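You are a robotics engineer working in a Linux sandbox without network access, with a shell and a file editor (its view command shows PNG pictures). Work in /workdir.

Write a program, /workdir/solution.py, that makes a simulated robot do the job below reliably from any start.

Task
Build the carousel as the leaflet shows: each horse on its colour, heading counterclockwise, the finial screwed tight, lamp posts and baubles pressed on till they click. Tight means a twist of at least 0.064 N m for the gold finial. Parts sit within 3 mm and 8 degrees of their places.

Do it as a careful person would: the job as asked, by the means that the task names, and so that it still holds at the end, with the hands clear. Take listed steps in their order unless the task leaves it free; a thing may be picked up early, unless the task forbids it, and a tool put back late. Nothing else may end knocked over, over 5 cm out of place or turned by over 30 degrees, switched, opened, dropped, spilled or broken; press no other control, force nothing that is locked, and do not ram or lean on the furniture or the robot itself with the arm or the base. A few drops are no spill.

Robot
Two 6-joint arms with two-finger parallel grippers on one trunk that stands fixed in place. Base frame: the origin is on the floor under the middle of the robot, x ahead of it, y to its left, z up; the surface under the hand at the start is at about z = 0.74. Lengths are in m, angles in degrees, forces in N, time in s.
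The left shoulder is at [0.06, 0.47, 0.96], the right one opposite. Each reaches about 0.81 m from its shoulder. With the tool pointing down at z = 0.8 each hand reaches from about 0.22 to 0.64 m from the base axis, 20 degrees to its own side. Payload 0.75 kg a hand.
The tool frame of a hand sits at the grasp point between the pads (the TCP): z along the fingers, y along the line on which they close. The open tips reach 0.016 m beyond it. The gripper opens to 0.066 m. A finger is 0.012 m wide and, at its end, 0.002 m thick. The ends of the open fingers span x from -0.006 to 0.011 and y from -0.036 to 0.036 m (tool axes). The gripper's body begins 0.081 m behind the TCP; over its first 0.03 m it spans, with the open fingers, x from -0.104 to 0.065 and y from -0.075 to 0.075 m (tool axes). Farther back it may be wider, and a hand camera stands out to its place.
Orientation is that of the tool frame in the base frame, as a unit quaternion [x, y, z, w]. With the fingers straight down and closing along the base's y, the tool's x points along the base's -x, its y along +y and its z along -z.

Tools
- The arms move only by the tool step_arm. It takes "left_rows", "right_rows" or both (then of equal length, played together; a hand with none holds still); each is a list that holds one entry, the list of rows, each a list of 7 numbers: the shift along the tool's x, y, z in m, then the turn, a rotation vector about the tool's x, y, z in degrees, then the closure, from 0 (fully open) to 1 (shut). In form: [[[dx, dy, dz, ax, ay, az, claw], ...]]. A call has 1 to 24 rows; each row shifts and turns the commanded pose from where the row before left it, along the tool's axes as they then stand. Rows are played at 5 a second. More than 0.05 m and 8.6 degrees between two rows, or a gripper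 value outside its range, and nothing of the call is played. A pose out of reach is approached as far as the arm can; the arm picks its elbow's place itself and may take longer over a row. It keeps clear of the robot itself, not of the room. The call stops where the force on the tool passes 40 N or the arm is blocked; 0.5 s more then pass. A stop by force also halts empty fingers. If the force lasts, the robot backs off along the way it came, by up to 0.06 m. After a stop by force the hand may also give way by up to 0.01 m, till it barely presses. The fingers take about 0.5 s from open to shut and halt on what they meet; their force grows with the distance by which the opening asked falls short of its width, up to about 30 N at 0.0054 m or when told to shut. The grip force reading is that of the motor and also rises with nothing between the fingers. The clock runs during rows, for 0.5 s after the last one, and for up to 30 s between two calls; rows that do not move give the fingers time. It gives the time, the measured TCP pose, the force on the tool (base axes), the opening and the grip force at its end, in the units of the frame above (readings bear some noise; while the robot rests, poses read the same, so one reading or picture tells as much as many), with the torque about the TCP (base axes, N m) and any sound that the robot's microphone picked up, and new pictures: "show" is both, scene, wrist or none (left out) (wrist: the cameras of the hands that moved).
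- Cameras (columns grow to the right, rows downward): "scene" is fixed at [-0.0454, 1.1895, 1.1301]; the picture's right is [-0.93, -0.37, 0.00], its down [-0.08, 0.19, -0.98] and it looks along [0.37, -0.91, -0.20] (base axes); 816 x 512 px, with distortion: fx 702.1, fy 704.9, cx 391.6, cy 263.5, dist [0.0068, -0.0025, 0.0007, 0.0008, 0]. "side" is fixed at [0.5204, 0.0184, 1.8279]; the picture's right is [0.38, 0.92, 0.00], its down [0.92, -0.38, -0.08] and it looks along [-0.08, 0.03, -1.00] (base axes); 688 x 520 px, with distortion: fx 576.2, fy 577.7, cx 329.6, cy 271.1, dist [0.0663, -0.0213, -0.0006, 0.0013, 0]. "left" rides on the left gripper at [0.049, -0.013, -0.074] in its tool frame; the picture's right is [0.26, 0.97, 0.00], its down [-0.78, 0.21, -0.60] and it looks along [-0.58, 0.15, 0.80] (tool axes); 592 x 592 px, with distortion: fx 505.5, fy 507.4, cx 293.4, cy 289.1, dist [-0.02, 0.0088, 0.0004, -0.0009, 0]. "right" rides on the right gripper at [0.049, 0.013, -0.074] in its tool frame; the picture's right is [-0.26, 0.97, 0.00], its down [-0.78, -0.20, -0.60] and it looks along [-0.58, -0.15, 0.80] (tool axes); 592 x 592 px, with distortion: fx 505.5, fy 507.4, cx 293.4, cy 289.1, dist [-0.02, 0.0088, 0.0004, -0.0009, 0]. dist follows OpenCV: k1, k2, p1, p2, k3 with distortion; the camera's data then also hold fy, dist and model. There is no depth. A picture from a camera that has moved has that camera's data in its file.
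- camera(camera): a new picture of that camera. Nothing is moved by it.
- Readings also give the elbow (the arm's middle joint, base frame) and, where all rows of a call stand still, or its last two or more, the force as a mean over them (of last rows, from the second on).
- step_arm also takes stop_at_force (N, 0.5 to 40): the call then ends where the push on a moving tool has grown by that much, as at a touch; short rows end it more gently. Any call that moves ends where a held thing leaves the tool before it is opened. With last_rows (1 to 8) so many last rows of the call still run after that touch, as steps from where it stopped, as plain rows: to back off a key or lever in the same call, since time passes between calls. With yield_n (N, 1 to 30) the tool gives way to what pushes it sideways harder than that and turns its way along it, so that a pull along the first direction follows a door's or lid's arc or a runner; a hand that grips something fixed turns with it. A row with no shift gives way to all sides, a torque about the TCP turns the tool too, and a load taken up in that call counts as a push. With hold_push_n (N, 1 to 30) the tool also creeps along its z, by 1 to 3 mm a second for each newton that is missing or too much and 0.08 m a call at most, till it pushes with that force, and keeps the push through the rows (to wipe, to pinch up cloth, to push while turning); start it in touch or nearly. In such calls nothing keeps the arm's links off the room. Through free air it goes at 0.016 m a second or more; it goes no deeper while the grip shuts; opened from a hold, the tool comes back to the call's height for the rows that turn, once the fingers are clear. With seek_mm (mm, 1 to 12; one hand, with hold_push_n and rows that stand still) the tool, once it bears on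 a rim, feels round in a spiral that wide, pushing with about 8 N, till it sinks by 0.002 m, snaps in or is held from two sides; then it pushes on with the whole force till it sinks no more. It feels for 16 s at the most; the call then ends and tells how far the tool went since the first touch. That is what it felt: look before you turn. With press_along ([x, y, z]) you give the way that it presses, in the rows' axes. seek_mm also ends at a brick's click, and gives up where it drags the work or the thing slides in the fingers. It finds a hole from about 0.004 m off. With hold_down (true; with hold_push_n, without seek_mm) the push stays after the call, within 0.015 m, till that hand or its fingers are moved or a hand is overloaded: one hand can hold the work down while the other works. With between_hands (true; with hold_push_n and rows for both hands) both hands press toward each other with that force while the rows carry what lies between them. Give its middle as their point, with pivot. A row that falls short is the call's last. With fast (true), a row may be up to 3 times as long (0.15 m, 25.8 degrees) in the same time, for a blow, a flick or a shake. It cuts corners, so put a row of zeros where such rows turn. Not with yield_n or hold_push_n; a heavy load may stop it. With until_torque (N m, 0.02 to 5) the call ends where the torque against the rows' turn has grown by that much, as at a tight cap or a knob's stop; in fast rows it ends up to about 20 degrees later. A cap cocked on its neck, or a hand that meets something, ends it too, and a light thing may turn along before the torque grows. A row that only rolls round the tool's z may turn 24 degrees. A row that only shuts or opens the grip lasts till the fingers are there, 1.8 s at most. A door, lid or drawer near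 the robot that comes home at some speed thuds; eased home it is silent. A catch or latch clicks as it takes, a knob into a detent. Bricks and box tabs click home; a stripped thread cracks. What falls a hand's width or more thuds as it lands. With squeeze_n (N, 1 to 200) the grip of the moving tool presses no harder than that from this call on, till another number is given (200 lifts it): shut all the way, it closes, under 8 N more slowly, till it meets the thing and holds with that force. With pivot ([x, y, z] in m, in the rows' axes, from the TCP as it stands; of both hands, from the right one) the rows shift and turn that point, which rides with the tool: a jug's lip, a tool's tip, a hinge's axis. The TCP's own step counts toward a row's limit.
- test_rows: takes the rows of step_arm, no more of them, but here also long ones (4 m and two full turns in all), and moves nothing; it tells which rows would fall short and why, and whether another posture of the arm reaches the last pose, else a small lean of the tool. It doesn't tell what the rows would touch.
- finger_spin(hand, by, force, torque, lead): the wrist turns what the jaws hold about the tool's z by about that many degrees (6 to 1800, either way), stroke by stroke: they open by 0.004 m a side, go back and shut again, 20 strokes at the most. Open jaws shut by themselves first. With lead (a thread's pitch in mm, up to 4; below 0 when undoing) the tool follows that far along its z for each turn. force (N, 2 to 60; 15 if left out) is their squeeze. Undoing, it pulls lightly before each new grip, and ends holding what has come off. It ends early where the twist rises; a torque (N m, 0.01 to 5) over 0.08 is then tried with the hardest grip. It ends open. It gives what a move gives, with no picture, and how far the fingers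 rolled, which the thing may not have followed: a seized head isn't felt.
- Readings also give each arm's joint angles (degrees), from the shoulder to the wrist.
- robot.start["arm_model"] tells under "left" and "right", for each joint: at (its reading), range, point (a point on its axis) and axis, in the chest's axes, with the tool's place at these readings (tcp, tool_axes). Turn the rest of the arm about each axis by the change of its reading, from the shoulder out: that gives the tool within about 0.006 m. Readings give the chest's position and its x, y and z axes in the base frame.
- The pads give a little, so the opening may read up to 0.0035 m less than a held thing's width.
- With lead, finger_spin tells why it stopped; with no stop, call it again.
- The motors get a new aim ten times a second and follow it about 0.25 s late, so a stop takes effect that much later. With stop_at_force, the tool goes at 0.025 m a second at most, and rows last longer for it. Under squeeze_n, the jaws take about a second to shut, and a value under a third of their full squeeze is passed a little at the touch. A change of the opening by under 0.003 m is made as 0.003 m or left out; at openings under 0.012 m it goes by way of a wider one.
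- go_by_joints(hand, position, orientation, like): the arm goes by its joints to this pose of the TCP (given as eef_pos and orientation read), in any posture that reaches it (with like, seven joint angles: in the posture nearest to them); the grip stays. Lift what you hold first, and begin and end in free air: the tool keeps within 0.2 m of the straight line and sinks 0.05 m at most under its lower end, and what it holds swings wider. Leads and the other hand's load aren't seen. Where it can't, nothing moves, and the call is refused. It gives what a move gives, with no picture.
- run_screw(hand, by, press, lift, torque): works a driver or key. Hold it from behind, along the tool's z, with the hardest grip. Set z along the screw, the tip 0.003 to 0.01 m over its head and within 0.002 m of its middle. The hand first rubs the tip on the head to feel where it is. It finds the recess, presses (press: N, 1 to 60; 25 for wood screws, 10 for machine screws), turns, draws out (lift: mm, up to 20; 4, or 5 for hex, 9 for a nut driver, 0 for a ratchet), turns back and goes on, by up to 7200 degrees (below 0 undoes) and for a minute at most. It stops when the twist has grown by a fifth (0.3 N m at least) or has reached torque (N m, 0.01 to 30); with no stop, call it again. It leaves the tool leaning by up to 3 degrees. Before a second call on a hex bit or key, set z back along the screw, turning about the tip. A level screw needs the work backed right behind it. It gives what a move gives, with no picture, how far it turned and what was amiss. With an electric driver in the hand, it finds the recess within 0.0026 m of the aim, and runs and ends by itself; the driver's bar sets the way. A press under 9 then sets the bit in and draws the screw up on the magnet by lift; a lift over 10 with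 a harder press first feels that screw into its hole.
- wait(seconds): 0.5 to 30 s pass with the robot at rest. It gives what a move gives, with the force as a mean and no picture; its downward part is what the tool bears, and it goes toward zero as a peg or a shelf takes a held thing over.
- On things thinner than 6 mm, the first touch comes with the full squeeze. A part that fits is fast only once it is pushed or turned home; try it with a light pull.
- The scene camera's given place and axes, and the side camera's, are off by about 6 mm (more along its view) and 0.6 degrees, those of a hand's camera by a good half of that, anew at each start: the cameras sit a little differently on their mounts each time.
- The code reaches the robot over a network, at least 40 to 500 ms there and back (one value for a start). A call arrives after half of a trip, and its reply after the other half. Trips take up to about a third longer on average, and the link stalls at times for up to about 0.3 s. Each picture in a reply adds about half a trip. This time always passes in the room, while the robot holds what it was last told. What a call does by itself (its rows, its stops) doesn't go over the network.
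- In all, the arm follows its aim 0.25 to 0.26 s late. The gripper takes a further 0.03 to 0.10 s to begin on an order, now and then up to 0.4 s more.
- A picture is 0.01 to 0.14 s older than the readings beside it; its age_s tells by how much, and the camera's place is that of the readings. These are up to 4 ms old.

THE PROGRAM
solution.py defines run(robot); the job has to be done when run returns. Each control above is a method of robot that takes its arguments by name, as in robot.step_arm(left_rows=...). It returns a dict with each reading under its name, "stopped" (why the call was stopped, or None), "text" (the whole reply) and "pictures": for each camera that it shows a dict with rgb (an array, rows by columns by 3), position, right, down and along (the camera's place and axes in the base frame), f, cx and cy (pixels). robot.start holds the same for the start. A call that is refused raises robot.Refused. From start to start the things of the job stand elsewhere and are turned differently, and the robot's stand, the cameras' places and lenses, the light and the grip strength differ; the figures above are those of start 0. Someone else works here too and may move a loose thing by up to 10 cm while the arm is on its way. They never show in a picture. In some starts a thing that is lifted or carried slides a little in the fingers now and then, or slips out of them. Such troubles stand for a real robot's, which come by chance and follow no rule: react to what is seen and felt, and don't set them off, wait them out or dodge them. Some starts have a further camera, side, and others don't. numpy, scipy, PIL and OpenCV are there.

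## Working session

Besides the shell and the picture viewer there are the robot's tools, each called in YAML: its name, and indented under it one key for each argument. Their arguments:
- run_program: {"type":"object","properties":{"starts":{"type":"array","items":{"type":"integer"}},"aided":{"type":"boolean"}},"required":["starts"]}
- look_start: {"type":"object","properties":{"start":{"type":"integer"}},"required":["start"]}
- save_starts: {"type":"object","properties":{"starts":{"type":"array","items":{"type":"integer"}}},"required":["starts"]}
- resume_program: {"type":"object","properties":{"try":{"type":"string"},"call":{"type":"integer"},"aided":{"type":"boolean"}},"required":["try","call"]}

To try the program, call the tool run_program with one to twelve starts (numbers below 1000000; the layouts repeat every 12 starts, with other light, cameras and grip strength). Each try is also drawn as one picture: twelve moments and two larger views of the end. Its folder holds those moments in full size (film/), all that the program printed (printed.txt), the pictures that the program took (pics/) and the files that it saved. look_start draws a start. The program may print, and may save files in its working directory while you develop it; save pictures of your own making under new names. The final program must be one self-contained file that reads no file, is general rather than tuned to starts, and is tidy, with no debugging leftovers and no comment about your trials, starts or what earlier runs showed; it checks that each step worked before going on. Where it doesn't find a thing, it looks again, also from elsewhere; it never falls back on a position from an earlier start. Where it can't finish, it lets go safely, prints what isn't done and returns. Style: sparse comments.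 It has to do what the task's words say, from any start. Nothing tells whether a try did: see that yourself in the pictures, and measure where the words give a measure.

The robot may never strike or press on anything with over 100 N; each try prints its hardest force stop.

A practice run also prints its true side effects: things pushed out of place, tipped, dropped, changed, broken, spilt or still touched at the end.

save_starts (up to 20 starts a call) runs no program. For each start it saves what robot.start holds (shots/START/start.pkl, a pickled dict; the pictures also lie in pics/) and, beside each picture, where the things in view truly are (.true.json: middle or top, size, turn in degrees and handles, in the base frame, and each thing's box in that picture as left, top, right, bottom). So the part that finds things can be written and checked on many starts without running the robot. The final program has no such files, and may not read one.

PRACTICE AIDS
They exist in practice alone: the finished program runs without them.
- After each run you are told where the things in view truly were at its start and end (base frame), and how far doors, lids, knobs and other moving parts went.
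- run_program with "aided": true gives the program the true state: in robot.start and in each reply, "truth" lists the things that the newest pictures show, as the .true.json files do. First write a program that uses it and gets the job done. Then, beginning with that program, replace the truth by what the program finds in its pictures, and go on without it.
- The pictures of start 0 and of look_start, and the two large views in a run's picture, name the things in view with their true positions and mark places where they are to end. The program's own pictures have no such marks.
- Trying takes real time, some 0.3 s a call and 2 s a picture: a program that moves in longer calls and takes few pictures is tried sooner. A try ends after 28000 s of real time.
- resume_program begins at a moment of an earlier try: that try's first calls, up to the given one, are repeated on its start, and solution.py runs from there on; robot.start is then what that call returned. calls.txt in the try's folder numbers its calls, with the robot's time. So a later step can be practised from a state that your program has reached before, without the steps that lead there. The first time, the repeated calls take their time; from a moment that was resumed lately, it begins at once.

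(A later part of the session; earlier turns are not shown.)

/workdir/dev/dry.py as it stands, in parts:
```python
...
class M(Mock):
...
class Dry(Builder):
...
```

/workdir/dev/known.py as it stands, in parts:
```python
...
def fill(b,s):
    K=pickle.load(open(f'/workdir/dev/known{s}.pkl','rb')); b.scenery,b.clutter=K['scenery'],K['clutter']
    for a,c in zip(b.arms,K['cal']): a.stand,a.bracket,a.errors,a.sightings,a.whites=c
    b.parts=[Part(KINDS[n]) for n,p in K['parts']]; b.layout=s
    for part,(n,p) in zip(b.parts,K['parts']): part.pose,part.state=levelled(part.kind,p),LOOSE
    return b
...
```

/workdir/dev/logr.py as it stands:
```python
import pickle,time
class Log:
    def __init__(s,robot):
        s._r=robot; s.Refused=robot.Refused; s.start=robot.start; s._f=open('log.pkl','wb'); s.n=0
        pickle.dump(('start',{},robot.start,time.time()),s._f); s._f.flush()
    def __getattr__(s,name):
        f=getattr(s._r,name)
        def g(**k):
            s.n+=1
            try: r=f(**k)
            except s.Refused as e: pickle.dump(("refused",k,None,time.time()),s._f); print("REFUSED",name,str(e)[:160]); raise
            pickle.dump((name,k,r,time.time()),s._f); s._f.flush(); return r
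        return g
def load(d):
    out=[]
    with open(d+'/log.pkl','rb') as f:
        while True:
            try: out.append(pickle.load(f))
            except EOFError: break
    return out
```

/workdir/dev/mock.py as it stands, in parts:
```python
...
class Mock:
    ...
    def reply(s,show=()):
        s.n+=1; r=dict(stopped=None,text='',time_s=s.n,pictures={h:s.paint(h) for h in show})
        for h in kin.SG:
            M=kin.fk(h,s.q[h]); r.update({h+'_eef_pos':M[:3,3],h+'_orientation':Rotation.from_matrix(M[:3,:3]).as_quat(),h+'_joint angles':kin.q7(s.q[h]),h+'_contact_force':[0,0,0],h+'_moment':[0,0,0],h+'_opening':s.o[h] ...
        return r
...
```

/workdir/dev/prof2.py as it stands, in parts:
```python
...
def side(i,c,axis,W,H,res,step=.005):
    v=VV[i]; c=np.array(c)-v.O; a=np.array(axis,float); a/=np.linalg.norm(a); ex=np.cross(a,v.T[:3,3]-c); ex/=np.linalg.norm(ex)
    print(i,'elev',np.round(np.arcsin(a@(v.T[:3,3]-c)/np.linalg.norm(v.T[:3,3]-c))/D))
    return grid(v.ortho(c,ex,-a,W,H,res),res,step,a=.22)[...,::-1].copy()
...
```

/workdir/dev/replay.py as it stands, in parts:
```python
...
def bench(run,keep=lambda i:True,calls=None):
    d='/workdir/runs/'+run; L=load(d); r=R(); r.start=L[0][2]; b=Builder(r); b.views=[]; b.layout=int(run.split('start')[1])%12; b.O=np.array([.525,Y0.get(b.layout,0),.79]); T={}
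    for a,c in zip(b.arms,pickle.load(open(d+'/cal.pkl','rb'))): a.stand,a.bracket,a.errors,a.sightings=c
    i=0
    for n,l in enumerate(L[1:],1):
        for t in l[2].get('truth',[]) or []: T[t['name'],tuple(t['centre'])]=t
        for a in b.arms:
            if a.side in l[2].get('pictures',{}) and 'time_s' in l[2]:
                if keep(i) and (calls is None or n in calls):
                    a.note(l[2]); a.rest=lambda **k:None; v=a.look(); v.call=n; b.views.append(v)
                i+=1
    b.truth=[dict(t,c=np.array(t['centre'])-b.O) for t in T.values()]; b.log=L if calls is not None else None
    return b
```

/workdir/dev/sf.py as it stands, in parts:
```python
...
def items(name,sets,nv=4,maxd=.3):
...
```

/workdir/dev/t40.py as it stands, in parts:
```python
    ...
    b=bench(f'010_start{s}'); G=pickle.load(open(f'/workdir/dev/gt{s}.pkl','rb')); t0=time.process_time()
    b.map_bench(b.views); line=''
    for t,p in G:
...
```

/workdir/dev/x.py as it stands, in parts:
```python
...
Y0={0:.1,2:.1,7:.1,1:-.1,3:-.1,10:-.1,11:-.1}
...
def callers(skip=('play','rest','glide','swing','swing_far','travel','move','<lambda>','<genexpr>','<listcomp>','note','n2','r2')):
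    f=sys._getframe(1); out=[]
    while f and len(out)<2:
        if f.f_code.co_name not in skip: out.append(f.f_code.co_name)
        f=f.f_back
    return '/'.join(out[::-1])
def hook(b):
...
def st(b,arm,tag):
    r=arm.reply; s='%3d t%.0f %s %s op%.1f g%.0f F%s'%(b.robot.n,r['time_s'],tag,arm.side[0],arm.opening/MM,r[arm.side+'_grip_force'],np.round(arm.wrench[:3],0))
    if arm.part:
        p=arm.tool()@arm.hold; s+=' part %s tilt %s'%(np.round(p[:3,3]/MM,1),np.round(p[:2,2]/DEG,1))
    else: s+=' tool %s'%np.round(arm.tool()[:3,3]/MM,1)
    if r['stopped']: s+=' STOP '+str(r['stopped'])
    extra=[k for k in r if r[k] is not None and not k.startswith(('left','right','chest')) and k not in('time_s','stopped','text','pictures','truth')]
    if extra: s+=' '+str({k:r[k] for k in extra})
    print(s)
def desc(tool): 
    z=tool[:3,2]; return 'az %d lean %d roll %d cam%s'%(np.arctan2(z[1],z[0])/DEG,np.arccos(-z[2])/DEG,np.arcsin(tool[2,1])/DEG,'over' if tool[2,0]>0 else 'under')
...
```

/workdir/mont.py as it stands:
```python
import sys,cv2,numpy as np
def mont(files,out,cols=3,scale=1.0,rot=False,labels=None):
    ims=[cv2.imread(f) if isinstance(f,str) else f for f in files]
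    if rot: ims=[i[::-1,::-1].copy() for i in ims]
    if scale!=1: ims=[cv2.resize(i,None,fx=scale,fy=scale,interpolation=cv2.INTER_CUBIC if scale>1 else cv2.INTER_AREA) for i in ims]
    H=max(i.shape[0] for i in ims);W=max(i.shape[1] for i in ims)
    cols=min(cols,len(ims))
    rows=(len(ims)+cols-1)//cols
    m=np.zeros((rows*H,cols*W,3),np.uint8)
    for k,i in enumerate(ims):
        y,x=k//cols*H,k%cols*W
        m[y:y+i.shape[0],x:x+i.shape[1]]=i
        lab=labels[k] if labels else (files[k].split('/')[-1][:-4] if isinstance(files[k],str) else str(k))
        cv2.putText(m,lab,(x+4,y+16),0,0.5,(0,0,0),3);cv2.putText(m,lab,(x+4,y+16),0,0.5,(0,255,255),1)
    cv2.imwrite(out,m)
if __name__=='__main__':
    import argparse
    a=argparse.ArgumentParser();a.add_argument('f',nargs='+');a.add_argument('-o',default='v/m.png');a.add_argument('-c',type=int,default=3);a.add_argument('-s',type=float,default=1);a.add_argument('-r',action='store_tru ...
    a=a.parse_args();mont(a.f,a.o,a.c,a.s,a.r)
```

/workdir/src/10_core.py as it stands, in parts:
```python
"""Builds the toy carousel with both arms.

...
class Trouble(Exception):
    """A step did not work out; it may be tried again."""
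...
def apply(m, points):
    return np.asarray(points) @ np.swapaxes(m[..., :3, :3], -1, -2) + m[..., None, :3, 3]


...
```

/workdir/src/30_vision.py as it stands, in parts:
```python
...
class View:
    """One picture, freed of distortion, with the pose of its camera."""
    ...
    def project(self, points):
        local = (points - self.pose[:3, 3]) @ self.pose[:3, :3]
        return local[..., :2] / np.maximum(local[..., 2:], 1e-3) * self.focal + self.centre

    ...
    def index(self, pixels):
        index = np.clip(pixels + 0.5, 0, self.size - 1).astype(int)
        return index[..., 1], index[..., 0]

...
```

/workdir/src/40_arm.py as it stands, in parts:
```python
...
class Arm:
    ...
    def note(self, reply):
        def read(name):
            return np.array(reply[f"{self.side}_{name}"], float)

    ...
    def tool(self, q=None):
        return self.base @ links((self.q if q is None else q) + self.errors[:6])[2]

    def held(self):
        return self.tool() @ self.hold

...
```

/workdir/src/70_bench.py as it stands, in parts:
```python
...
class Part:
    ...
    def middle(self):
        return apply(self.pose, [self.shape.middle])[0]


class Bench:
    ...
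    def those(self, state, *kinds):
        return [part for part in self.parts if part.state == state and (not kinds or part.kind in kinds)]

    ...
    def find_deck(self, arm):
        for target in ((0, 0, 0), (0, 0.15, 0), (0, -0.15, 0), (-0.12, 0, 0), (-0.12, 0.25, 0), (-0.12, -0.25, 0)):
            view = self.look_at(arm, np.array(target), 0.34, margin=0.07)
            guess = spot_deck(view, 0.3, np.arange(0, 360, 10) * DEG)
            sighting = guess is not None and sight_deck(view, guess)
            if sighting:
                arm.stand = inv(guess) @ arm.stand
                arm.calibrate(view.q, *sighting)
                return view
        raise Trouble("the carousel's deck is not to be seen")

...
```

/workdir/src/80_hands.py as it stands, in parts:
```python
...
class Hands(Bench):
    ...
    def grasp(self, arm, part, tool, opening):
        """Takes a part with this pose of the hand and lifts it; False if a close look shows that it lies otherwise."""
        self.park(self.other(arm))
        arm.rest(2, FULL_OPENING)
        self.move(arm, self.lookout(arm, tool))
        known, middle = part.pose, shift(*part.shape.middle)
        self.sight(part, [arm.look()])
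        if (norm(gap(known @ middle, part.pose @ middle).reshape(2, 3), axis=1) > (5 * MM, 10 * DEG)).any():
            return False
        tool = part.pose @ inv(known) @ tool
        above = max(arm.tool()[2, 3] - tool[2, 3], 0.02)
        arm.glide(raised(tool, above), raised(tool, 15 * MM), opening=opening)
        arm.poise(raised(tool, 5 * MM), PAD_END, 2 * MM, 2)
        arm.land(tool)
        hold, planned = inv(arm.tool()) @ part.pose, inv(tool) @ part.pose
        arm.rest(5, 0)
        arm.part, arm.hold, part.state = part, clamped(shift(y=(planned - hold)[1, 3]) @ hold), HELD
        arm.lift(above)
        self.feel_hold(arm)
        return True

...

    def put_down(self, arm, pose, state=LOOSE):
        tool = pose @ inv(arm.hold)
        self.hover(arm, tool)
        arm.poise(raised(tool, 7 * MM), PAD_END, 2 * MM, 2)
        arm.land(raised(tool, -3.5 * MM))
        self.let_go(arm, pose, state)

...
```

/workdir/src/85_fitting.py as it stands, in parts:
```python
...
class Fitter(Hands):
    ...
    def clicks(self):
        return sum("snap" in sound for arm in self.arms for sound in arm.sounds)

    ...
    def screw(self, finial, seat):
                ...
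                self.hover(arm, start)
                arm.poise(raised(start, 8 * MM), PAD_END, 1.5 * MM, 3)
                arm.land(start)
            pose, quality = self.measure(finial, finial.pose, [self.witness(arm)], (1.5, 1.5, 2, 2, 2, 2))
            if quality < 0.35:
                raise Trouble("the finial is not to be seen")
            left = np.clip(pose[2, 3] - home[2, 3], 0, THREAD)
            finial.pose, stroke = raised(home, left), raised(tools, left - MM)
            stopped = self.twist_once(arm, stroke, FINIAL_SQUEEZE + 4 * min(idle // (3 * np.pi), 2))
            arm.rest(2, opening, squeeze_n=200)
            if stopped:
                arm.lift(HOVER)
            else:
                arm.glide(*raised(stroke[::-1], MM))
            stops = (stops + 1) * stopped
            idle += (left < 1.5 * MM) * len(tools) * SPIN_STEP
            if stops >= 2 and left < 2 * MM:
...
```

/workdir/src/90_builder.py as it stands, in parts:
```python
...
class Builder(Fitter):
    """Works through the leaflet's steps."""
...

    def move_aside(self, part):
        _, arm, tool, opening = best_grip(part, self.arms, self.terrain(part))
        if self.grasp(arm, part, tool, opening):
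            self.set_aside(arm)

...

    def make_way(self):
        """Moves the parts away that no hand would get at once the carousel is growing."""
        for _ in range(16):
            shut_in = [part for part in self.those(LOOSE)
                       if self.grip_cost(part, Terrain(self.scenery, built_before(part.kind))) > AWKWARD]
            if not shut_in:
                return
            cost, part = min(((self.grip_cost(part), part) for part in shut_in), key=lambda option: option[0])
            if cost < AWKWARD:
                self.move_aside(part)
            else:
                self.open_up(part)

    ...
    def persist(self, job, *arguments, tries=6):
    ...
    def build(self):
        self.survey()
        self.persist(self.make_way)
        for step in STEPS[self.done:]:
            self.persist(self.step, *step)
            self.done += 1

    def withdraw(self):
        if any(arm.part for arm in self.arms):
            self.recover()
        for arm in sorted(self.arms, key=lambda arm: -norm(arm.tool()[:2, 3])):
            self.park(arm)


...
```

```bash
cd /workdir && cat > dev/h.py <<'EOF'
"""full dev runs with traces (out.txt: every call; ev.txt: events) and checkpoints ck_<time>.pkl"""
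from x import *
import lib, traceback, resource, io
SHARED={f'k{i}':k for i,k in enumerate(SEARCH_ORDER)}; SHARED.update({f's{i}':k.shape for i,k in enumerate(SEARCH_ORDER)})
class Stop(BaseException): pass
class P(pickle.Pickler):
    def persistent_id(s,o):
        if isinstance(o,Log): return 'robot'
        if isinstance(o,(Kind,Shape)): return next((n for n,v in SHARED.items() if v is o),None)
        if isinstance(o,dict) and 'time_s' in o: return 'reply'
def save_ck(b,tag):
    t=now(b)
    with open('ck_%06.1f.pkl'%t,'wb') as f: P(f).dump((b,RANDOM.bit_generator.state))
    return t
def load_ck(path,robot):
    class U(pickle.Unpickler):
        def persistent_load(s,n): return robot if n=='robot' else robot.start if n=='reply' else SHARED[n]
    b,st_=U(open(path,'rb')).load(); RANDOM.bit_generator.state=st_; return b
def now(b): return max(a.reply['time_s'] for a in b.arms)
def mm(p): return '(%s)'%','.join('%.1f'%v for v in np.ravel(p)/MM)
def short(k): return k.name.replace('lamp ','').replace(' column','').replace(' horse','H')
TRUE={}
NAME={k:n for n,k in KINDS.items()}
def tru(b,part,pose=None):
    """error of the believed pose against the latest truth"""
    pose=part.pose if pose is None else pose
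    if pose is None or b.O is None: return ''
    c=apply(pose,[mid(NAME[part.kind])])[0]; T=[t for t in TRUE.get('last',[]) if t['name']==NAME[part.kind]]
    if not T: return ' [no truth]'
    t=min(T,key=lambda t:norm(np.array(t['centre'])-b.O-c)); e=np.array(t['centre'])-b.O-c
    return ' [true-%s tilt%d yaw%d vs tilt%d yaw%d]'%(mm(e),t['tilt'],t['yaw'],np.arccos(np.clip(pose[2,2],-1,1))/DEG,np.arctan2(pose[1,0],pose[0,0])/DEG)
def instrument(b,cap,wall,until):
    EV=open('ev.txt','w',buffering=1); t0=time.time(); C=type(b); depth=[0]; b_troubles=[0]
    def ev(s): line='%4d t%.0f %s%s'%(b.robot.n,now(b),' '*depth[0],s); EV.write(line+'\n'); print('#',s)
    lib.ev=ev
    hook(b); note=Arm.note
    def n3(arm,reply):
        note(arm,reply)
        if reply.get('truth') and reply.get('pictures'): TRUE['last']=reply['truth']
        if reply.get('heard'): ev('HEARD %s'%reply['heard'])
        if reply['stopped']: ev('STOPPED %s %s'%(callers(),reply['stopped']))
        if time.time()-t0>wall: raise Stop('wall time')
    Arm.note=n3
    def wrap_(name,before=None,after=None,cls=C):
        f=getattr(cls,name)
        def g(s,*a,**k):
            if before: ev(name+' '+before(s,*a,**k)); depth[0]+=1
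            try: r=f(s,*a,**k)
            finally: depth[0]-=bool(before)
            if after: ev(name+' -> '+after(r,s,*a,**k))
            return r
        setattr(cls,name,g)
    def stepping(s,kind,*a):
        if until is not None and s.done>=until: raise Stop('until')
        return '%d %s ck=%.1f cpu%.0f wall%.0f mem%d'%(s.done,short(kind),save_ck(s,'step'),time.process_time(),time.time()-t0,resource.getrusage(0).ru_maxrss/1024)
    def listing(s): return ' '.join('%s%s'%(short(p.kind),'?' if p.state==MISSING else '(%d,%d,t%d)'%(*p.middle[:2]/MM,np.arccos(np.clip(p.pose[2,2],-1,1))/DEG)) for p in s.parts if p.state in(LOOSE,MISSING))
    wrap_('step',stepping); wrap_('make_way',lambda s:'ck=%.1f'%save_ck(s,''))
    wrap_('map_bench',None,lambda r,s,v:'%d views cpu%.0f %s'%(len(v),time.process_time(),listing(s)))
    wrap_('find',lambda s:' '.join(short(p.kind) for p in s.those(MISSING)),None)
    wrap_('seek',None,lambda r,s,*a:'missing '+' '.join(short(p.kind) for p in s.those(MISSING)))
    wrap_('grasp',lambda s,arm,p,t,o:'%s %s %s %s op%.0f'%(short(p.kind),mm(p.middle),arm.side[0],desc(t),o/MM))
    wrap_('sight',None,lambda r,s,p,v:mm(p.middle)+tru(s,p))
    wrap_('feel_hold',None,lambda r,s,arm:'op%.1f'%(arm.opening/MM)+tru(s,arm.part,arm.held()))
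    wrap_('line_up',None,lambda r,s,arm,seat:desc(arm.tool())+tru(s,arm.part,arm.held()))
    wrap_('peck',None,lambda r,s,arm,g,**k:'%s %s'%(r,mm((arm.held()-g)[:3,3])))
    wrap_('press',None,lambda r,s,arm,p,f,c:'clicks+%d z-floor %.1f F%s'%(s.clicks()-c,(apply(arm.tool(),[p])[0,2]-f)/MM,np.round(arm.wrench[:3])))
    wrap_('sink',None,lambda r,s,arm,g:mm((arm.held()-g)[:3,3]))
    wrap_('inspect',None,lambda r,s,p,seat:'%s %s'%(mm(r[:3]),np.round(r[3:]/DEG,1))+tru(s,p))
    wrap_('twist_once',None,lambda r,s,arm,st_,sq:'%s z%.1f n%d sq%d op%.1f M%s'%(r,s.those(FITTED,FINIAL)[0].pose[2,3]/MM,len(st_),sq,arm.opening/MM,np.round(arm.wrench[3:],2)))
    wrap_('put_down',lambda s,arm,pose,*a:'%s tilt%d %s'%(mm(pose[:3,3]),np.arccos(np.clip(pose[2,2],-1,1))/DEG,a))
    for n in('rake','open_up','move_aside','thumb','examine'): wrap_(n,lambda s,p:short(p.kind)+mm(p.middle))
    wrap_('set_aside',lambda s,arm:arm.side); wrap_('recover',lambda s:''); wrap_('withdraw',lambda s:'')
    wrap_('calibrate',None,lambda r,s,arm,*a:'%s n%d err%s'%(arm.side,len(r),np.round(arm.errors[:6]/DEG,1)))
    init=Trouble.__init__
    def ti(s,*a):
        init(s,*a); names=[f.name for f in traceback.extract_stack() if '/src/' in f.filename]
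        ev('TROUBLE %s @ %s'%(a[0],' '.join(names[-6:])))
    Trouble.__init__=ti
    rec=C.recover
    def rec2(s):
        b_troubles[0]+=1
        if b_troubles[0]>cap: raise Stop('too many troubles')
        return rec(s)
    C.recover=rec2
    return ev
def origin(robot):
    for t in robot.start.get('truth') or []:
        if 'carousel' in t['name'] or 'base' in t['name'] or 'deck' in t['name']: return np.array([.525,round(t['centre'][1],1),.79])
def go(robot,cap=8,wall=7000,until=None,ck=None,job=None):
    out=sys.stdout; sys.stdout=open('out.txt','w',buffering=1); log=Log(robot)
    if ck:
        b=load_ck('/workdir/runs/'+ck,log); b.survey=lambda:None
    else: b=Builder(log); b.O=origin(robot)
    ev=instrument(b,cap,wall,until); res='ok'
    try:
        if job: job(b)
        elif ck:
            del b.survey
            if not b.done: b.persist(b.make_way)
            for step in STEPS[b.done:]: b.persist(b.step,*step); b.done+=1
        else: b.build()
        if not job: b.withdraw()
    except (Stop,Trouble) as e: res='END %s'%e
    except Exception: res='EXC '+traceback.format_exc()[-700:]
    ev(res+' cpu%.0f'%time.process_time()); print('done',b.done,'t%.0f'%now(b),res[-200:],file=out)
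EOF
cat > solution.py <<'EOF'
import sys; sys.path.insert(0,'/workdir/dev')
from h import *
def run(robot): go(robot,cap=4,wall=4500)
EOF
python3 - <<'EOF'
import pickle,sys
sys.path.insert(0,'/workdir/dev')
from logr import load
L=load('/workdir/runs/010_start3'); print([ (t['name'],t['centre']) for t in L[0][2]['truth'] if 'horse' not in t['name'] and 'post' not in t['name'] and 'baub' not in t['name']])
import h; print(h.KINDS.keys())
EOF
```

```text
[('lower column', [0.448, -0.455, 0.765]), ('upper column', [0.329, -0.313, 0.792]), ('striped canopy', [0.468, 0.081, 0.775]), ('gold finial', [0.536, 0.221, 0.764])]
dict_keys(['striped canopy', 'purple horse', 'pink horse', 'teal horse', 'lower column', 'upper column', 'white horse', 'purple bauble', 'gold finial', 'lamp post'])
```

```bash
cd /workdir && python3 - <<'EOF'
p='dev/h.py'; s=open(p).read()
old=s[s.index('def origin'):s.index('def go(')]
s=s.replace(old,'''def origin(robot):
    import os
    return np.array([.525,Y0.get(int(os.getcwd().split('start')[-1])%12,0),.79])
''')
open(p,'w').write(s)
EOF
cd dev && cat > t41.py <<'EOF'
from h import *
import dry,os
os.makedirs('/tmp/r_start4',exist_ok=True); os.chdir('/tmp/r_start4')
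s=4; r=dry.M(s); r.start=pickle.load(open(f'/workdir/dev/known{s}.pkl','rb'))['start']; log=Log(r); b=fill(dry.Dry(log),s); b.O=origin(r)
ev=instrument(b,3,1000,2)
try: b.build()
except Stop as e: print(e)
import glob
b2=load_ck(sorted(glob.glob('ck_*'))[-1],log); print(b2.done,b2.parts[0].kind is b.parts[0].kind)
EOF
timeout 300 python3 t41.py 2>&1 | tail -5; cat /tmp/r_start4/ev.txt | head -30; ls -la /tmp/r_start4
```

```text
           ~^^^^^
  File "/workdir/dev/dry.py", line 10, in step_arm
    if s.o[h]<1e-4: r[h+'_opening']=s.width
                                    ^^^^^^^
AttributeError: 'M' object has no attribute 'width'
   0 t0 make_way ck=0.0
   0 t0 step 0 post ck=0.0 cpu3 wall2 mem164
   0 t0  grasp post (90.9,-302.5,-30.8) r az 86 lean 14 roll 0 camunder op24
   4 t4   sight -> (90.9,-302.5,-30.8) [no truth]
total 6952
drwxr-xr-x 2 agent agent    4096 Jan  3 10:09 .
drwxrwxrwt 6 root  root     4096 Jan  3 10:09 ..
-rw-r--r-- 1 agent agent 2654426 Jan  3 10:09 ck_0000.0.pkl
-rw-r--r-- 1 agent agent     196 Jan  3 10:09 ev.txt
-rw-r--r-- 1 agent agent 4445985 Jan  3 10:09 log.pkl
```

run_program:
  starts: [4,2,7,0,1,11,5,8]
  aided: true

```text
start 4: the program ran to its end; ended at 376 s after 255 calls; force stops 0; side effects: none; picture: runs/024_start4/film.png
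truly, at the start (base frame, m): pink horse middle [0.403, -0.268, 0.784], turned 68.0 degrees; teal horse middle [0.465, -0.145, 0.789], turned -90.0 degrees; purple horse middle [0.53, -0.145, 0.789], turned -90.0 degrees; white horse middle [0.53, -0.23, 0.789], turned -90.0 degrees; lower column middle [0.329, -0.373, 0.765], turned -146.0 degrees; upper column middle [0.341, -0.063, 0.792], turned 151.0 degrees; striped canopy middle [0.51, 0.18, 0.775], turned -90.0 degrees; lamp post middle [0.656, -0.185, 0.753], turned -60.0 degrees; lamp post middle [0.625, -0.068, 0.759], turned -22.0 degrees; lamp post middle [0.64, -0.222, 0.759], turned -74.0 degrees; lamp post middle [0.615, -0.302, 0.759], turned -3.0 degrees; gold finial middle [0.475, 0.308, 0.764], turned -32.0 degrees; purple bauble middle [0.611, 0.281, 0.76], turned 17.0 degrees; purple bauble middle [0.564, 0.297, 0.76], turned 66.0 degrees; purple bauble middle [0.682, 0.232, 0.748], turned 82.0 degrees; purple bauble middle [0.637, 0.094, 0.76], turned -37.0 degrees
truly, at the end (base frame, m): pink horse middle [0.403, -0.268, 0.784], turned 68.0 degrees; teal horse middle [0.465, -0.145, 0.789], turned -90.0 degrees; purple horse middle [0.53, -0.145, 0.789], turned -90.0 degrees; white horse middle [0.53, -0.23, 0.789], turned -90.0 degrees; lower column middle [0.329, -0.373, 0.765], turned -146.0 degrees; upper column middle [0.341, -0.063, 0.792], turned 151.0 degrees; striped canopy middle [0.51, 0.18, 0.775], turned -90.0 degrees; lamp post middle [0.655, -0.185, 0.753], turned -72.0 degrees; lamp post middle [0.625, -0.068, 0.759], turned -22.0 degrees; lamp post middle [0.262, -0.034, 0.747], turned -91.0 degrees; lamp post middle [0.572, 0.047, 0.813], turned 134.0 degrees; gold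 finial middle [0.475, 0.308, 0.764], turned -32.0 degrees; purple bauble middle [0.611, 0.281, 0.76], turned 17.0 degrees; purple bauble middle [0.564, 0.297, 0.76], turned 66.0 degrees; purple bauble middle [0.682, 0.232, 0.748], turned 82.0 degrees; purple bauble middle [0.637, 0.094, 0.76], turned -37.0 degrees
done 1 t376 END too many troubles

start 2: the program ran to its end; ended at 1138 s after 715 calls; force stops 0; side effects: none; picture: runs/024_start2/film.png
truly, at the start (base frame, m): pink horse middle [0.345, -0.15, 0.784], turned 109.0 degrees; teal horse middle [0.322, -0.049, 0.784], turned -11.0 degrees; purple horse middle [0.358, 0.06, 0.784], turned 22.0 degrees; white horse middle [0.38, 0.003, 0.784], turned -103.0 degrees; lower column middle [0.37, -0.184, 0.757], turned 96.0 degrees; upper column middle [0.53, -0.195, 0.797], turned -90.0 degrees; striped canopy middle [0.51, 0.28, 0.775], turned -90.0 degrees; lamp post middle [0.644, 0.205, 0.759], turned -1.0 degrees; lamp post middle [0.62, -0.033, 0.759], turned -63.0 degrees; lamp post middle [0.558, -0.124, 0.759], turned 64.0 degrees; lamp post middle [0.655, -0.138, 0.753], turned -15.0 degrees; gold finial middle [0.389, 0.24, 0.752], turned -166.0 degrees; purple bauble middle [0.6, 0.386, 0.76], turned -147.0 degrees; purple bauble middle [0.627, 0.343, 0.763], turned -90.0 degrees; purple bauble middle [0.649, 0.311, 0.76], turned -89.0 degrees; purple bauble middle [0.627, 0.239, 0.763], turned -90.0 degrees
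truly, at the end (base frame, m): pink horse middle [0.477, 0.096, 0.824], turned -91.0 degrees; teal horse middle [0.529, 0.052, 0.824], turned 0.0 degrees; purple horse middle [0.573, 0.105, 0.824], turned 91.0 degrees; white horse middle [0.52, 0.148, 0.824], turned 179.0 degrees; lower column middle [0.521, 0.104, 0.815], turned 96.0 degrees; upper column middle [0.53, -0.195, 0.797], turned -90.0 degrees; striped canopy middle [0.51, 0.28, 0.775], turned -90.0 degrees; lamp post middle [0.478, 0.147, 0.813], turned 68.0 degrees; lamp post middle [0.572, 0.053, 0.813], turned 90.0 degrees; lamp post middle [0.572, 0.147, 0.813], turned 89.0 degrees; lamp post middle [0.478, 0.053, 0.813], turned 171.0 degrees; gold finial middle [0.389, 0.24, 0.752], turned -166.0 degrees; purple bauble middle [0.6, 0.386, 0.76], turned -147.0 degrees; purple bauble middle [0.627, 0.343, 0.763], turned -90.0 degrees; purple bauble middle [0.649, 0.311, 0.76], turned -89.0 degrees; purple bauble middle [0.627, 0.239, 0.763], turned -91.0 degrees
done 8 t1138 END too many troubles

start 7: the program ran to its end; ended at 1099 s after 674 calls; force stops 0; side effects: none; picture: runs/024_start7/film.png
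truly, at the start (base frame, m): pink horse middle [0.411, -0.026, 0.784], turned 45.0 degrees; teal horse middle [0.412, 0.04, 0.784], turned 43.0 degrees; purple horse middle [0.406, -0.172, 0.784], turned -7.0 degrees; white horse middle [0.403, -0.133, 0.784], turned -170.0 degrees; lower column middle [0.47, -0.279, 0.765], turned 88.0 degrees; upper column middle [0.53, -0.195, 0.797], turned -90.0 degrees; striped canopy middle [0.447, 0.307, 0.775], turned 107.0 degrees; lamp post middle [0.601, -0.048, 0.759], turned -144.0 degrees; lamp post middle [0.565, -0.089, 0.759], turned -65.0 degrees; lamp post middle [0.622, -0.085, 0.759], turned -26.0 degrees; lamp post middle [0.634, -0.186, 0.759], turned 68.0 degrees; gold finial middle [0.552, 0.473, 0.749], turned 177.0 degrees; purple bauble middle [0.598, 0.362, 0.76], turned -37.0 degrees; purple bauble middle [0.583, 0.398, 0.76], turned -165.0 degrees; purple bauble middle [0.637, -0.044, 0.76], turned 77.0 degrees; purple bauble middle [0.571, 0.288, 0.76], turned -107.0 degrees
truly, at the end (base frame, m): pink horse middle [0.478, 0.096, 0.824], turned -90.0 degrees; teal horse middle [0.53, 0.052, 0.824], turned 0.0 degrees; purple horse middle [0.573, 0.104, 0.824], turned 90.0 degrees; white horse middle [0.522, 0.148, 0.824], turned 180.0 degrees; lower column middle [0.525, 0.1, 0.805], turned -178.0 degrees; upper column middle [0.323, -0.059, 0.792], turned -86.0 degrees; striped canopy middle [0.447, 0.307, 0.775], turned 107.0 degrees; lamp post middle [0.479, 0.147, 0.813], turned 17.0 degrees; lamp post middle [0.573, 0.147, 0.813], turned 176.0 degrees; lamp post middle [0.478, 0.053, 0.813], turned -173.0 degrees; lamp post middle [0.572, 0.053, 0.813], turned -97.0 degrees; gold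 finial middle [0.552, 0.473, 0.749], turned 177.0 degrees; purple bauble middle [0.598, 0.362, 0.76], turned -37.0 degrees; purple bauble middle [0.583, 0.398, 0.76], turned -165.0 degrees; purple bauble middle [0.637, -0.045, 0.76], turned 77.0 degrees; purple bauble middle [0.571, 0.288, 0.76], turned -107.0 degrees
done 9 t1098 END too many troubles

start 0: the program ran to its end; ended at 1401 s after 754 calls; force stops 0; side effects: none; picture: runs/024_start0/film.png
truly, at the start (base frame, m): pink horse middle [0.371, -0.019, 0.784], turned 127.0 degrees; teal horse middle [0.383, 0.048, 0.784], turned -172.0 degrees; purple horse middle [0.53, -0.045, 0.789], turned -90.0 degrees; white horse middle [0.31, -0.138, 0.784], turned 173.0 degrees; lower column middle [0.474, -0.33, 0.765], turned -93.0 degrees; upper column middle [0.53, -0.195, 0.797], turned -90.0 degrees; striped canopy middle [0.39, 0.314, 0.772], turned -11.0 degrees; lamp post middle [0.653, -0.068, 0.753], turned -6.0 degrees; lamp post middle [0.578, -0.094, 0.759], turned -20.0 degrees; lamp post middle [0.605, 0.199, 0.759], turned -74.0 degrees; lamp post middle [0.578, -0.155, 0.759], turned 57.0 degrees; gold finial middle [0.404, 0.19, 0.752], turned 78.0 degrees; purple bauble middle [0.572, 0.396, 0.76], turned 142.0 degrees; purple bauble middle [0.627, 0.343, 0.763], turned -90.0 degrees; purple bauble middle [0.629, 0.073, 0.76], turned -143.0 degrees; purple bauble middle [0.666, 0.113, 0.748], turned -91.0 degrees
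truly, at the end (base frame, m): pink horse middle [0.477, 0.096, 0.824], turned -90.0 degrees; teal horse middle [0.53, 0.052, 0.824], turned 1.0 degrees; purple horse middle [0.574, 0.104, 0.824], turned 90.0 degrees; white horse middle [0.521, 0.148, 0.824], turned -180.0 degrees; lower column middle [0.474, -0.33, 0.765], turned -93.0 degrees; upper column middle [0.53, -0.195, 0.797], turned -90.0 degrees; striped canopy middle [0.39, 0.314, 0.772], turned -11.0 degrees; lamp post middle [0.479, 0.053, 0.813], turned 20.0 degrees; lamp post middle [0.573, 0.147, 0.813], turned 93.0 degrees; lamp post middle [0.479, 0.147, 0.813], turned 112.0 degrees; lamp post middle [0.573, 0.053, 0.813], turned -142.0 degrees; gold finial middle [0.404, 0.19, 0.752], turned 78.0 degrees; purple bauble middle [0.572, 0.396, 0.76], turned 142.0 degrees; purple bauble middle [0.627, 0.343, 0.763], turned -90.0 degrees; purple bauble middle [0.524, 0.335, 0.76], turned -169.0 degrees; purple bauble middle [0.362, 0.094, 0.748], turned 64.0 degrees
done 8 t1400 END too many troubles

start 1: the program ran to its end; ended at 502 s after 245 calls; force stops 0; side effects: none; picture: runs/024_start1/film.png
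truly, at the start (base frame, m): pink horse middle [0.318, -0.239, 0.784], turned -108.0 degrees; teal horse middle [0.355, -0.107, 0.784], turned 8.0 degrees; purple horse middle [0.53, -0.245, 0.789], turned -90.0 degrees; white horse middle [0.325, -0.159, 0.784], turned -109.0 degrees; lower column middle [0.462, -0.452, 0.765], turned -54.0 degrees; upper column middle [0.355, -0.412, 0.757], turned -67.0 degrees; striped canopy middle [0.427, 0.092, 0.775], turned 3.0 degrees; lamp post middle [0.629, -0.318, 0.759], turned -18.0 degrees; lamp post middle [0.676, -0.306, 0.747], turned 38.0 degrees; lamp post middle [0.642, -0.192, 0.759], turned 58.0 degrees; lamp post middle [0.606, -0.402, 0.759], turned -65.0 degrees; gold finial middle [0.498, 0.212, 0.764], turned -125.0 degrees; purple bauble middle [0.565, 0.167, 0.76], turned 21.0 degrees; purple bauble middle [0.629, 0.172, 0.76], turned 72.0 degrees; purple bauble middle [0.638, -0.081, 0.76], turned -20.0 degrees; purple bauble middle [0.602, 0.09, 0.76], turned -58.0 degrees
truly, at the end (base frame, m): pink horse middle [0.318, -0.239, 0.784], turned -108.0 degrees; teal horse middle [0.29, 0.044, 0.784], turned -150.0 degrees; purple horse middle [0.53, -0.245, 0.789], turned -90.0 degrees; white horse middle [0.326, -0.069, 0.784], turned 89.0 degrees; lower column middle [0.462, -0.452, 0.765], turned -54.0 degrees; upper column middle [0.355, -0.412, 0.757], turned -67.0 degrees; striped canopy middle [0.427, 0.092, 0.775], turned 3.0 degrees; lamp post middle [0.252, -0.029, 0.747], turned -2.0 degrees; lamp post middle [0.676, -0.306, 0.747], turned 38.0 degrees; lamp post middle [0.642, -0.192, 0.759], turned 58.0 degrees; lamp post middle [0.606, -0.402, 0.759], turned -65.0 degrees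; gold finial middle [0.498, 0.212, 0.764], turned -125.0 degrees; purple bauble middle [0.565, 0.167, 0.76], turned 21.0 degrees; purple bauble middle [0.629, 0.172, 0.76], turned 72.0 degrees; purple bauble middle [0.638, -0.148, 0.76], turned -91.0 degrees; purple bauble middle [0.602, 0.09, 0.76], turned -58.0 degrees
done 0 t502 END too many troubles

start 11: the program ran to its end; ended at 543 s after 258 calls; force stops 0; side effects: none; picture: runs/024_start11/film.png
truly, at the start (base frame, m): pink horse middle [0.465, -0.33, 0.789], turned -90.0 degrees; teal horse middle [0.405, -0.218, 0.784], turned -37.0 degrees; purple horse middle [0.365, -0.373, 0.784], turned -63.0 degrees; white horse middle [0.53, -0.33, 0.789], turned -90.0 degrees; lower column middle [0.472, -0.478, 0.765], turned -68.0 degrees; upper column middle [0.338, -0.098, 0.757], turned -109.0 degrees; striped canopy middle [0.51, 0.08, 0.775], turned -90.0 degrees; lamp post middle [0.571, -0.21, 0.759], turned -52.0 degrees; lamp post middle [0.569, -0.243, 0.759], turned 79.0 degrees; lamp post middle [0.612, -0.221, 0.759], turned 12.0 degrees; lamp post middle [0.608, -0.394, 0.759], turned -60.0 degrees; gold finial middle [0.547, 0.258, 0.757], turned 91.0 degrees; purple bauble middle [0.606, 0.209, 0.76], turned -130.0 degrees; purple bauble middle [0.612, 0.151, 0.76], turned -35.0 degrees; purple bauble middle [0.639, -0.063, 0.76], turned -92.0 degrees; purple bauble middle [0.641, -0.14, 0.76], turned 56.0 degrees
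truly, at the end (base frame, m): pink horse middle [0.245, 0.034, 0.784], turned 89.0 degrees; teal horse middle [0.405, -0.218, 0.784], turned -37.0 degrees; purple horse middle [0.365, -0.373, 0.784], turned -63.0 degrees; white horse middle [0.53, -0.33, 0.789], turned -90.0 degrees; lower column middle [0.472, -0.478, 0.765], turned -68.0 degrees; upper column middle [0.338, -0.098, 0.757], turned -109.0 degrees; striped canopy middle [0.505, 0.118, 0.775], turned -90.0 degrees; lamp post middle [0.571, -0.21, 0.759], turned -52.0 degrees; lamp post middle [0.569, -0.243, 0.759], turned 79.0 degrees; lamp post middle [0.612, -0.221, 0.759], turned 12.0 degrees; lamp post middle [0.608, -0.394, 0.759], turned -60.0 degrees; gold finial middle [0.547, 0.258, 0.757], turned 91.0 degrees; purple bauble middle [0.606, 0.209, 0.76], turned -130.0 degrees; purple bauble middle [0.612, 0.151, 0.76], turned -35.0 degrees; purple bauble middle [0.696, -0.046, 0.748], turned -28.0 degrees; purple bauble middle [0.319, 0.067, 0.751], turned -162.0 degrees
done 0 t543 END too many troubles

start 5: the program ran to its end; ended at 847 s after 418 calls; force stops 0; side effects: horse pink is still touched; picture: runs/024_start5/film.png
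truly, at the start (base frame, m): pink horse middle [0.465, -0.23, 0.789], turned -90.0 degrees; teal horse middle [0.357, 0.0, 0.784], turned 0.0 degrees; purple horse middle [0.402, -0.081, 0.784], turned -87.0 degrees; white horse middle [0.53, -0.23, 0.789], turned -90.0 degrees; lower column middle [0.414, -0.408, 0.765], turned 160.0 degrees; upper column middle [0.342, -0.184, 0.757], turned 81.0 degrees; striped canopy middle [0.422, 0.226, 0.775], turned 16.0 degrees; lamp post middle [0.566, -0.174, 0.759], turned 9.0 degrees; lamp post middle [0.662, -0.084, 0.747], turned 0.0 degrees; lamp post middle [0.667, -0.178, 0.747], turned -28.0 degrees; lamp post middle [0.59, -0.267, 0.759], turned -14.0 degrees; gold finial middle [0.511, 0.344, 0.749], turned -162.0 degrees; purple bauble middle [0.601, 0.297, 0.76], turned 120.0 degrees; purple bauble middle [0.626, 0.233, 0.76], turned -10.0 degrees; purple bauble middle [0.631, 0.013, 0.76], turned -102.0 degrees; purple bauble middle [0.671, 0.133, 0.748], turned 112.0 degrees
truly, at the end (base frame, m): pink horse middle [0.467, -0.228, 0.821], turned -90.0 degrees; teal horse middle [0.268, 0.295, 0.746], turned -69.0 degrees; purple horse middle [0.376, 0.071, 0.746], turned 19.0 degrees; white horse middle [0.53, -0.23, 0.789], turned -90.0 degrees; lower column middle [0.414, -0.408, 0.765], turned 160.0 degrees; upper column middle [0.342, -0.184, 0.757], turned 81.0 degrees; striped canopy middle [0.422, 0.226, 0.775], turned 16.0 degrees; lamp post middle [0.566, -0.174, 0.759], turned 9.0 degrees; lamp post middle [0.662, -0.084, 0.747], turned 0.0 degrees; lamp post middle [0.667, -0.178, 0.747], turned -28.0 degrees; lamp post middle [0.59, -0.267, 0.759], turned -14.0 degrees; gold finial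 middle [0.511, 0.344, 0.749], turned -162.0 degrees; purple bauble middle [0.601, 0.297, 0.76], turned 120.0 degrees; purple bauble middle [0.626, 0.233, 0.76], turned -10.0 degrees; purple bauble middle [0.631, 0.013, 0.76], turned -102.0 degrees; purple bauble middle [0.671, 0.133, 0.748], turned 112.0 degrees
done 0 t847 END too many troubles

start 8: the program ran to its end; ended at 354 s after 160 calls; force stops 0; side effects: none; picture: runs/024_start8/film.png
truly, at the start (base frame, m): pink horse middle [0.333, -0.226, 0.784], turned 164.0 degrees; teal horse middle [0.346, -0.063, 0.784], turned -31.0 degrees; purple horse middle [0.292, -0.125, 0.784], turned 37.0 degrees; white horse middle [0.53, -0.23, 0.789], turned -90.0 degrees; lower column middle [0.401, -0.328, 0.765], turned 119.0 degrees; upper column middle [0.53, -0.295, 0.797], turned -90.0 degrees; striped canopy middle [0.51, 0.18, 0.775], turned -90.0 degrees; lamp post middle [0.557, -0.162, 0.759], turned 9.0 degrees; lamp post middle [0.663, -0.085, 0.753], turned 29.0 degrees; lamp post middle [0.635, -0.199, 0.759], turned 4.0 degrees; lamp post middle [0.573, -0.277, 0.759], turned 59.0 degrees; gold finial middle [0.51, 0.295, 0.769], turned -90.0 degrees; purple bauble middle [0.593, 0.289, 0.76], turned 138.0 degrees; purple bauble middle [0.659, 0.24, 0.751], turned 18.0 degrees; purple bauble middle [0.662, 0.075, 0.748], turned 81.0 degrees; purple bauble middle [0.575, -0.11, 0.76], turned 162.0 degrees
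truly, at the end (base frame, m): pink horse middle [0.333, -0.226, 0.784], turned 164.0 degrees; teal horse middle [0.346, -0.063, 0.784], turned -31.0 degrees; purple horse middle [0.292, -0.125, 0.784], turned 37.0 degrees; white horse middle [0.53, -0.23, 0.789], turned -90.0 degrees; lower column middle [0.401, -0.328, 0.765], turned 119.0 degrees; upper column middle [0.53, -0.295, 0.797], turned -90.0 degrees; striped canopy middle [0.51, 0.18, 0.775], turned -90.0 degrees; lamp post middle [0.557, -0.162, 0.759], turned 9.0 degrees; lamp post middle [0.663, -0.085, 0.753], turned 29.0 degrees; lamp post middle [0.635, -0.199, 0.759], turned 4.0 degrees; lamp post middle [0.573, -0.277, 0.759], turned 59.0 degrees; gold finial middle [0.51, 0.295, 0.769], turned -90.0 degrees; purple bauble middle [0.593, 0.289, 0.76], turned 138.0 degrees; purple bauble middle [0.659, 0.24, 0.751], turned 18.0 degrees; purple bauble middle [0.662, 0.075, 0.748], turned 81.0 degrees; purple bauble middle [0.575, -0.11, 0.76], turned 162.0 degrees
done 0 t354 END too many troubles
```

```bash
cd /workdir && cat > dev/ev.sh <<'EOF'
#!/bin/bash
# usage: ev.sh run [from] [to] [grep -v]
awk -v a=${2:-0} -v b=${3:-99999} '$1>=a && $1<=b' /workdir/runs/$1/ev.txt | sed 's/\[ */[/g; s/^ *//; s/  */ /g' | grep -v "zzzz${4:+\|$4}" | cut -c1-${W:-170}
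EOF
chmod +x dev/ev.sh; W=420 dev/ev.sh 024_start4
```

```text
22 t44 calibrate -> left n10 err[0.5 -0.3 -0.2 -3.9 0.6 0.9]
60 t110 calibrate -> right n10 err[0.2 0.1 0. -1.8 2. -3.2]
76 t131 seek -> missing purpleH pinkH tealH lower upper whiteH bauble bauble bauble bauble finial post post post post
76 t131 seek -> missing whiteH
76 t131 map_bench -> 36 views cpu60 canopy(-14,179,t0) purpleH(5,-140,t0) pinkH(-124,-271,t0) tealH(-60,-140,t0) lower(-199,-373,t6) upper(-183,-63,t0) whiteH? bauble(111,94,t82) bauble(38,297,t81) bauble(86,281,t82) bauble(157,231,t85) finial(-49,308,t85) post(99,-67,t89) post(114,-221,t90) post(90,-301,t90) post(130,-184,t111)
110 t207 seek -> missing whiteH
110 t207 seek -> missing 
110 t207 map_bench -> 52 views cpu72 canopy(-14,179,t0) purpleH(5,-140,t0) pinkH(-124,-271,t0) tealH(-60,-140,t0) lower(-199,-373,t6) upper(-183,-63,t0) whiteH(5,-225,t0) bauble(111,94,t82) bauble(38,297,t81) bauble(86,281,t82) bauble(157,231,t85) finial(-49,308,t85) post(99,-67,t89) post(114,-221,t90) post(90,-301,t90) post(130,-184,t111)
110 t207 make_way ck=206.7
110 t207 step 0 post ck=206.7 cpu75 wall481 mem313
110 t207 grasp post (90.5,-302.0,-30.8) r az 86 lean 15 roll 0 camunder op24
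114 t223 sight -> (90.1,-302.6,-30.0) [true-(-0.1,0.6,-1.0) tilt90 yaw-3 vs tilt89 yaw176]
120 t233 feel_hold -> op12.5 [true-(0.9,1.2,-0.8) tilt90 yaw-4 vs tilt89 yaw175]
120 t233 put_down (-160.1,98.0,-43.2) tilt90 ()
127 t245 grasp post (-180.0,86.5,-43.2) l az 30 lean 49 roll 0 camunder op24
131 t253 sight -> (-184.6,92.2,-42.3) [true-(1.6,1.8,-0.7) tilt90 yaw120 vs tilt89 yaw120]
131 t253 grasp post (-184.6,92.2,-42.3) l az 30 lean 49 roll 0 camunder op24
134 t257 sight -> (-184.5,92.4,-42.3) [true-(1.5,1.6,-0.7) tilt90 yaw120 vs tilt89 yaw120]
140 t267 feel_hold -> op12.5 [true-(2.0,1.5,-0.2) tilt90 yaw121 vs tilt88 yaw122]
148 t280 line_up -> az -77 lean 38 roll -2 camover [true-(0.2,0.0,-0.2) tilt2 yaw134 vs tilt2 yaw-165]
152 t290 peck -> True (-0.4,-0.2,2.3)
159 t297 HEARD snap
159 t297 press -> clicks+1 z-floor 3.8 F[-11. 7. 23.]
162 t301 step 1 post ck=300.9 cpu82 wall678 mem314
162 t301 grasp post (114.8,-221.8,-31.1) r az 10 lean 14 roll 0 camunder op24
166 t310 sight -> (115.1,-222.0,-30.8) [true-(-0.1,-0.0,-0.2) tilt91 yaw-74 vs tilt91 yaw98]
172 t320 feel_hold -> op11.8 [true-(-0.5,-0.6,-1.4) tilt91 yaw-73 vs tilt92 yaw97]
172 t320 put_down (-239.5,-29.0,-43.2) tilt90 ()
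179 t332 grasp post (-262.5,-29.0,-43.2) r az 0 lean 50 roll 0 camunder op24
182 t339 STOPPED grasp/n3 stopped (right hand): the arm was blocked (hand on the robot's body); the commanded pose is now the measured one
182 t339 TROUBLE the right arm was stopped @ grasp move travel swing_far swing take_stock
182 t339 recover 
183 t340 find 
183 t340 step 1 post ck=339.7 cpu86 wall738 mem314
183 t340 grasp post (-262.5,-29.0,-43.2) r az 0 lean 50 roll 0 camunder op24
202 t350 TROUBLE the right arm finds no free way @ step set_in fetch grasp move travel
202 t350 recover 
203 t351 find 
203 t351 step 1 post ck=351.2 cpu88 wall754 mem314
203 t351 grasp post (-262.5,-29.0,-43.2) r az 0 lean 50 roll 0 camunder op24
219 t358 TROUBLE the right arm finds no free way @ step set_in fetch grasp move travel
219 t358 recover 
220 t359 find 
220 t359 step 1 post ck=359.3 cpu89 wall765 mem314
220 t359 grasp post (-262.5,-29.0,-43.2) r az 0 lean 50 roll 0 camunder op24
237 t367 TROUBLE the right arm finds no free way @ step set_in fetch grasp move travel
237 t367 recover 
238 t368 find 
238 t368 step 1 post ck=368.2 cpu91 wall780 mem314
238 t368 grasp post (-262.5,-29.0,-43.2) r az 0 lean 50 roll 0 camunder op24
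255 t376 TROUBLE the right arm finds no free way @ step set_in fetch grasp move travel
255 t376 END too many troubles cpu93
```

```bash
cd /workdir && grep REFUSED runs/024_*/out.txt | cut -d: -f2- | sort | uniq -c | sort -rn | head; rm -f v/m.png; ls runs/024_start4/film | head -20; python3 mont.py -c 2 -s 0.9 -o v/m.png start0/pics/000_scene.png start0/pics/000_side.png
```

```text
    135 REFUSED go_by_joints it found no way there; nothing moved
00_0s.png
01_16s.png
02_40s.png
03_57s.png
04_81s.png
05_102s.png
06_130s.png
07_183s.png
08_231s.png
09_271s.png
10_335s.png
11_376s.png
```

View /workdir/v/m.png

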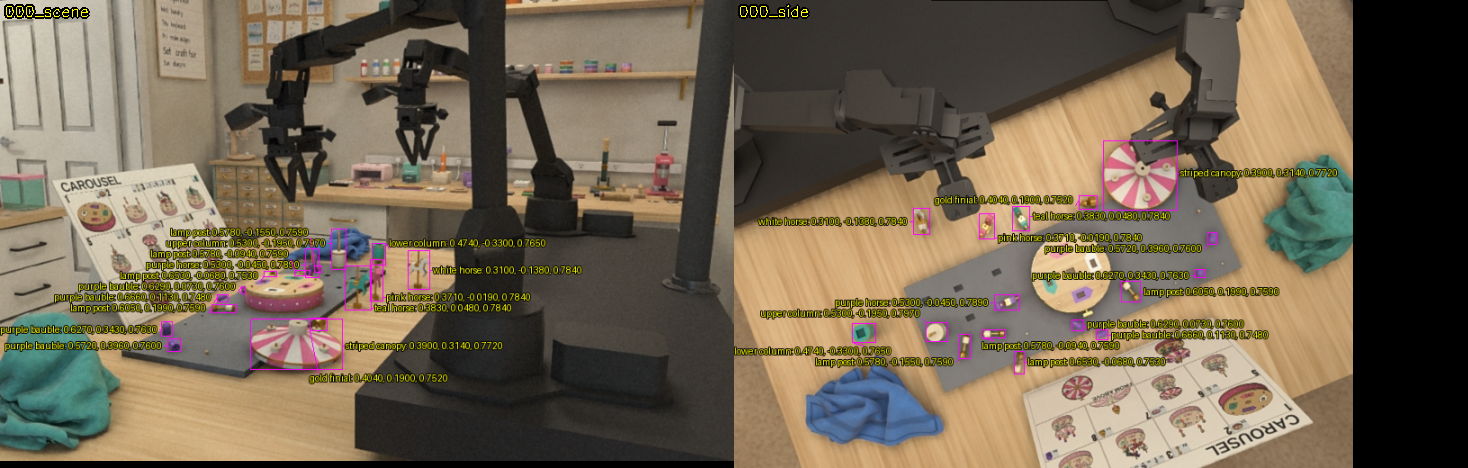

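```bash
cd /workdir && cat > dev/t43.py <<'EOF'
from h import *
ims=[]
for s in (0,4):
    S=pickle.load(open(f'/workdir/dev/known{s}.pkl','rb'))['start']
    row=[]
    for cam in ('scene','side'):
        if cam not in S['pictures']: row.append(np.zeros((520,816,3),np.uint8)); continue
        v=View(S['pictures'][cam]); im=np.uint8(np.clip((v.rgb/255.)**.55*255,0,255))[...,::-1].copy()
        for (x,z),c in (((.16,.80),(0,0,255)),((.18,.82),(0,255,0)),((.20,.80),(255,0,0))):
            P=v.project(np.c_[np.full(25,x),np.linspace(-.6,.6,25),np.full(25,z)])
            for p in P: cv2.circle(im,tuple(np.int32(p)),1,c,-1)
        pad=np.zeros((520,816,3),np.uint8); h,w=im.shape[:2]; pad[:min(h,520),:min(w,816)]=im[:520,:816]; row.append(pad)
    ims.append(np.hstack(row)); print(S['chest position'],S['arm_model']['left']['point'][:2])
cv2.imwrite('/workdir/v/m.png',np.vstack(ims))
EOF
rm -f v/m.png; cd dev; python3 t43.py
```

```text
[-0.0, 0.0001, 0.96] [[0.06, 0.47, -0.048], [0.06, 0.47, 0.0]]
[-0.0, 0.0, 0.9601] [[0.06, 0.47, -0.048], [0.06, 0.47, 0.0]]
```

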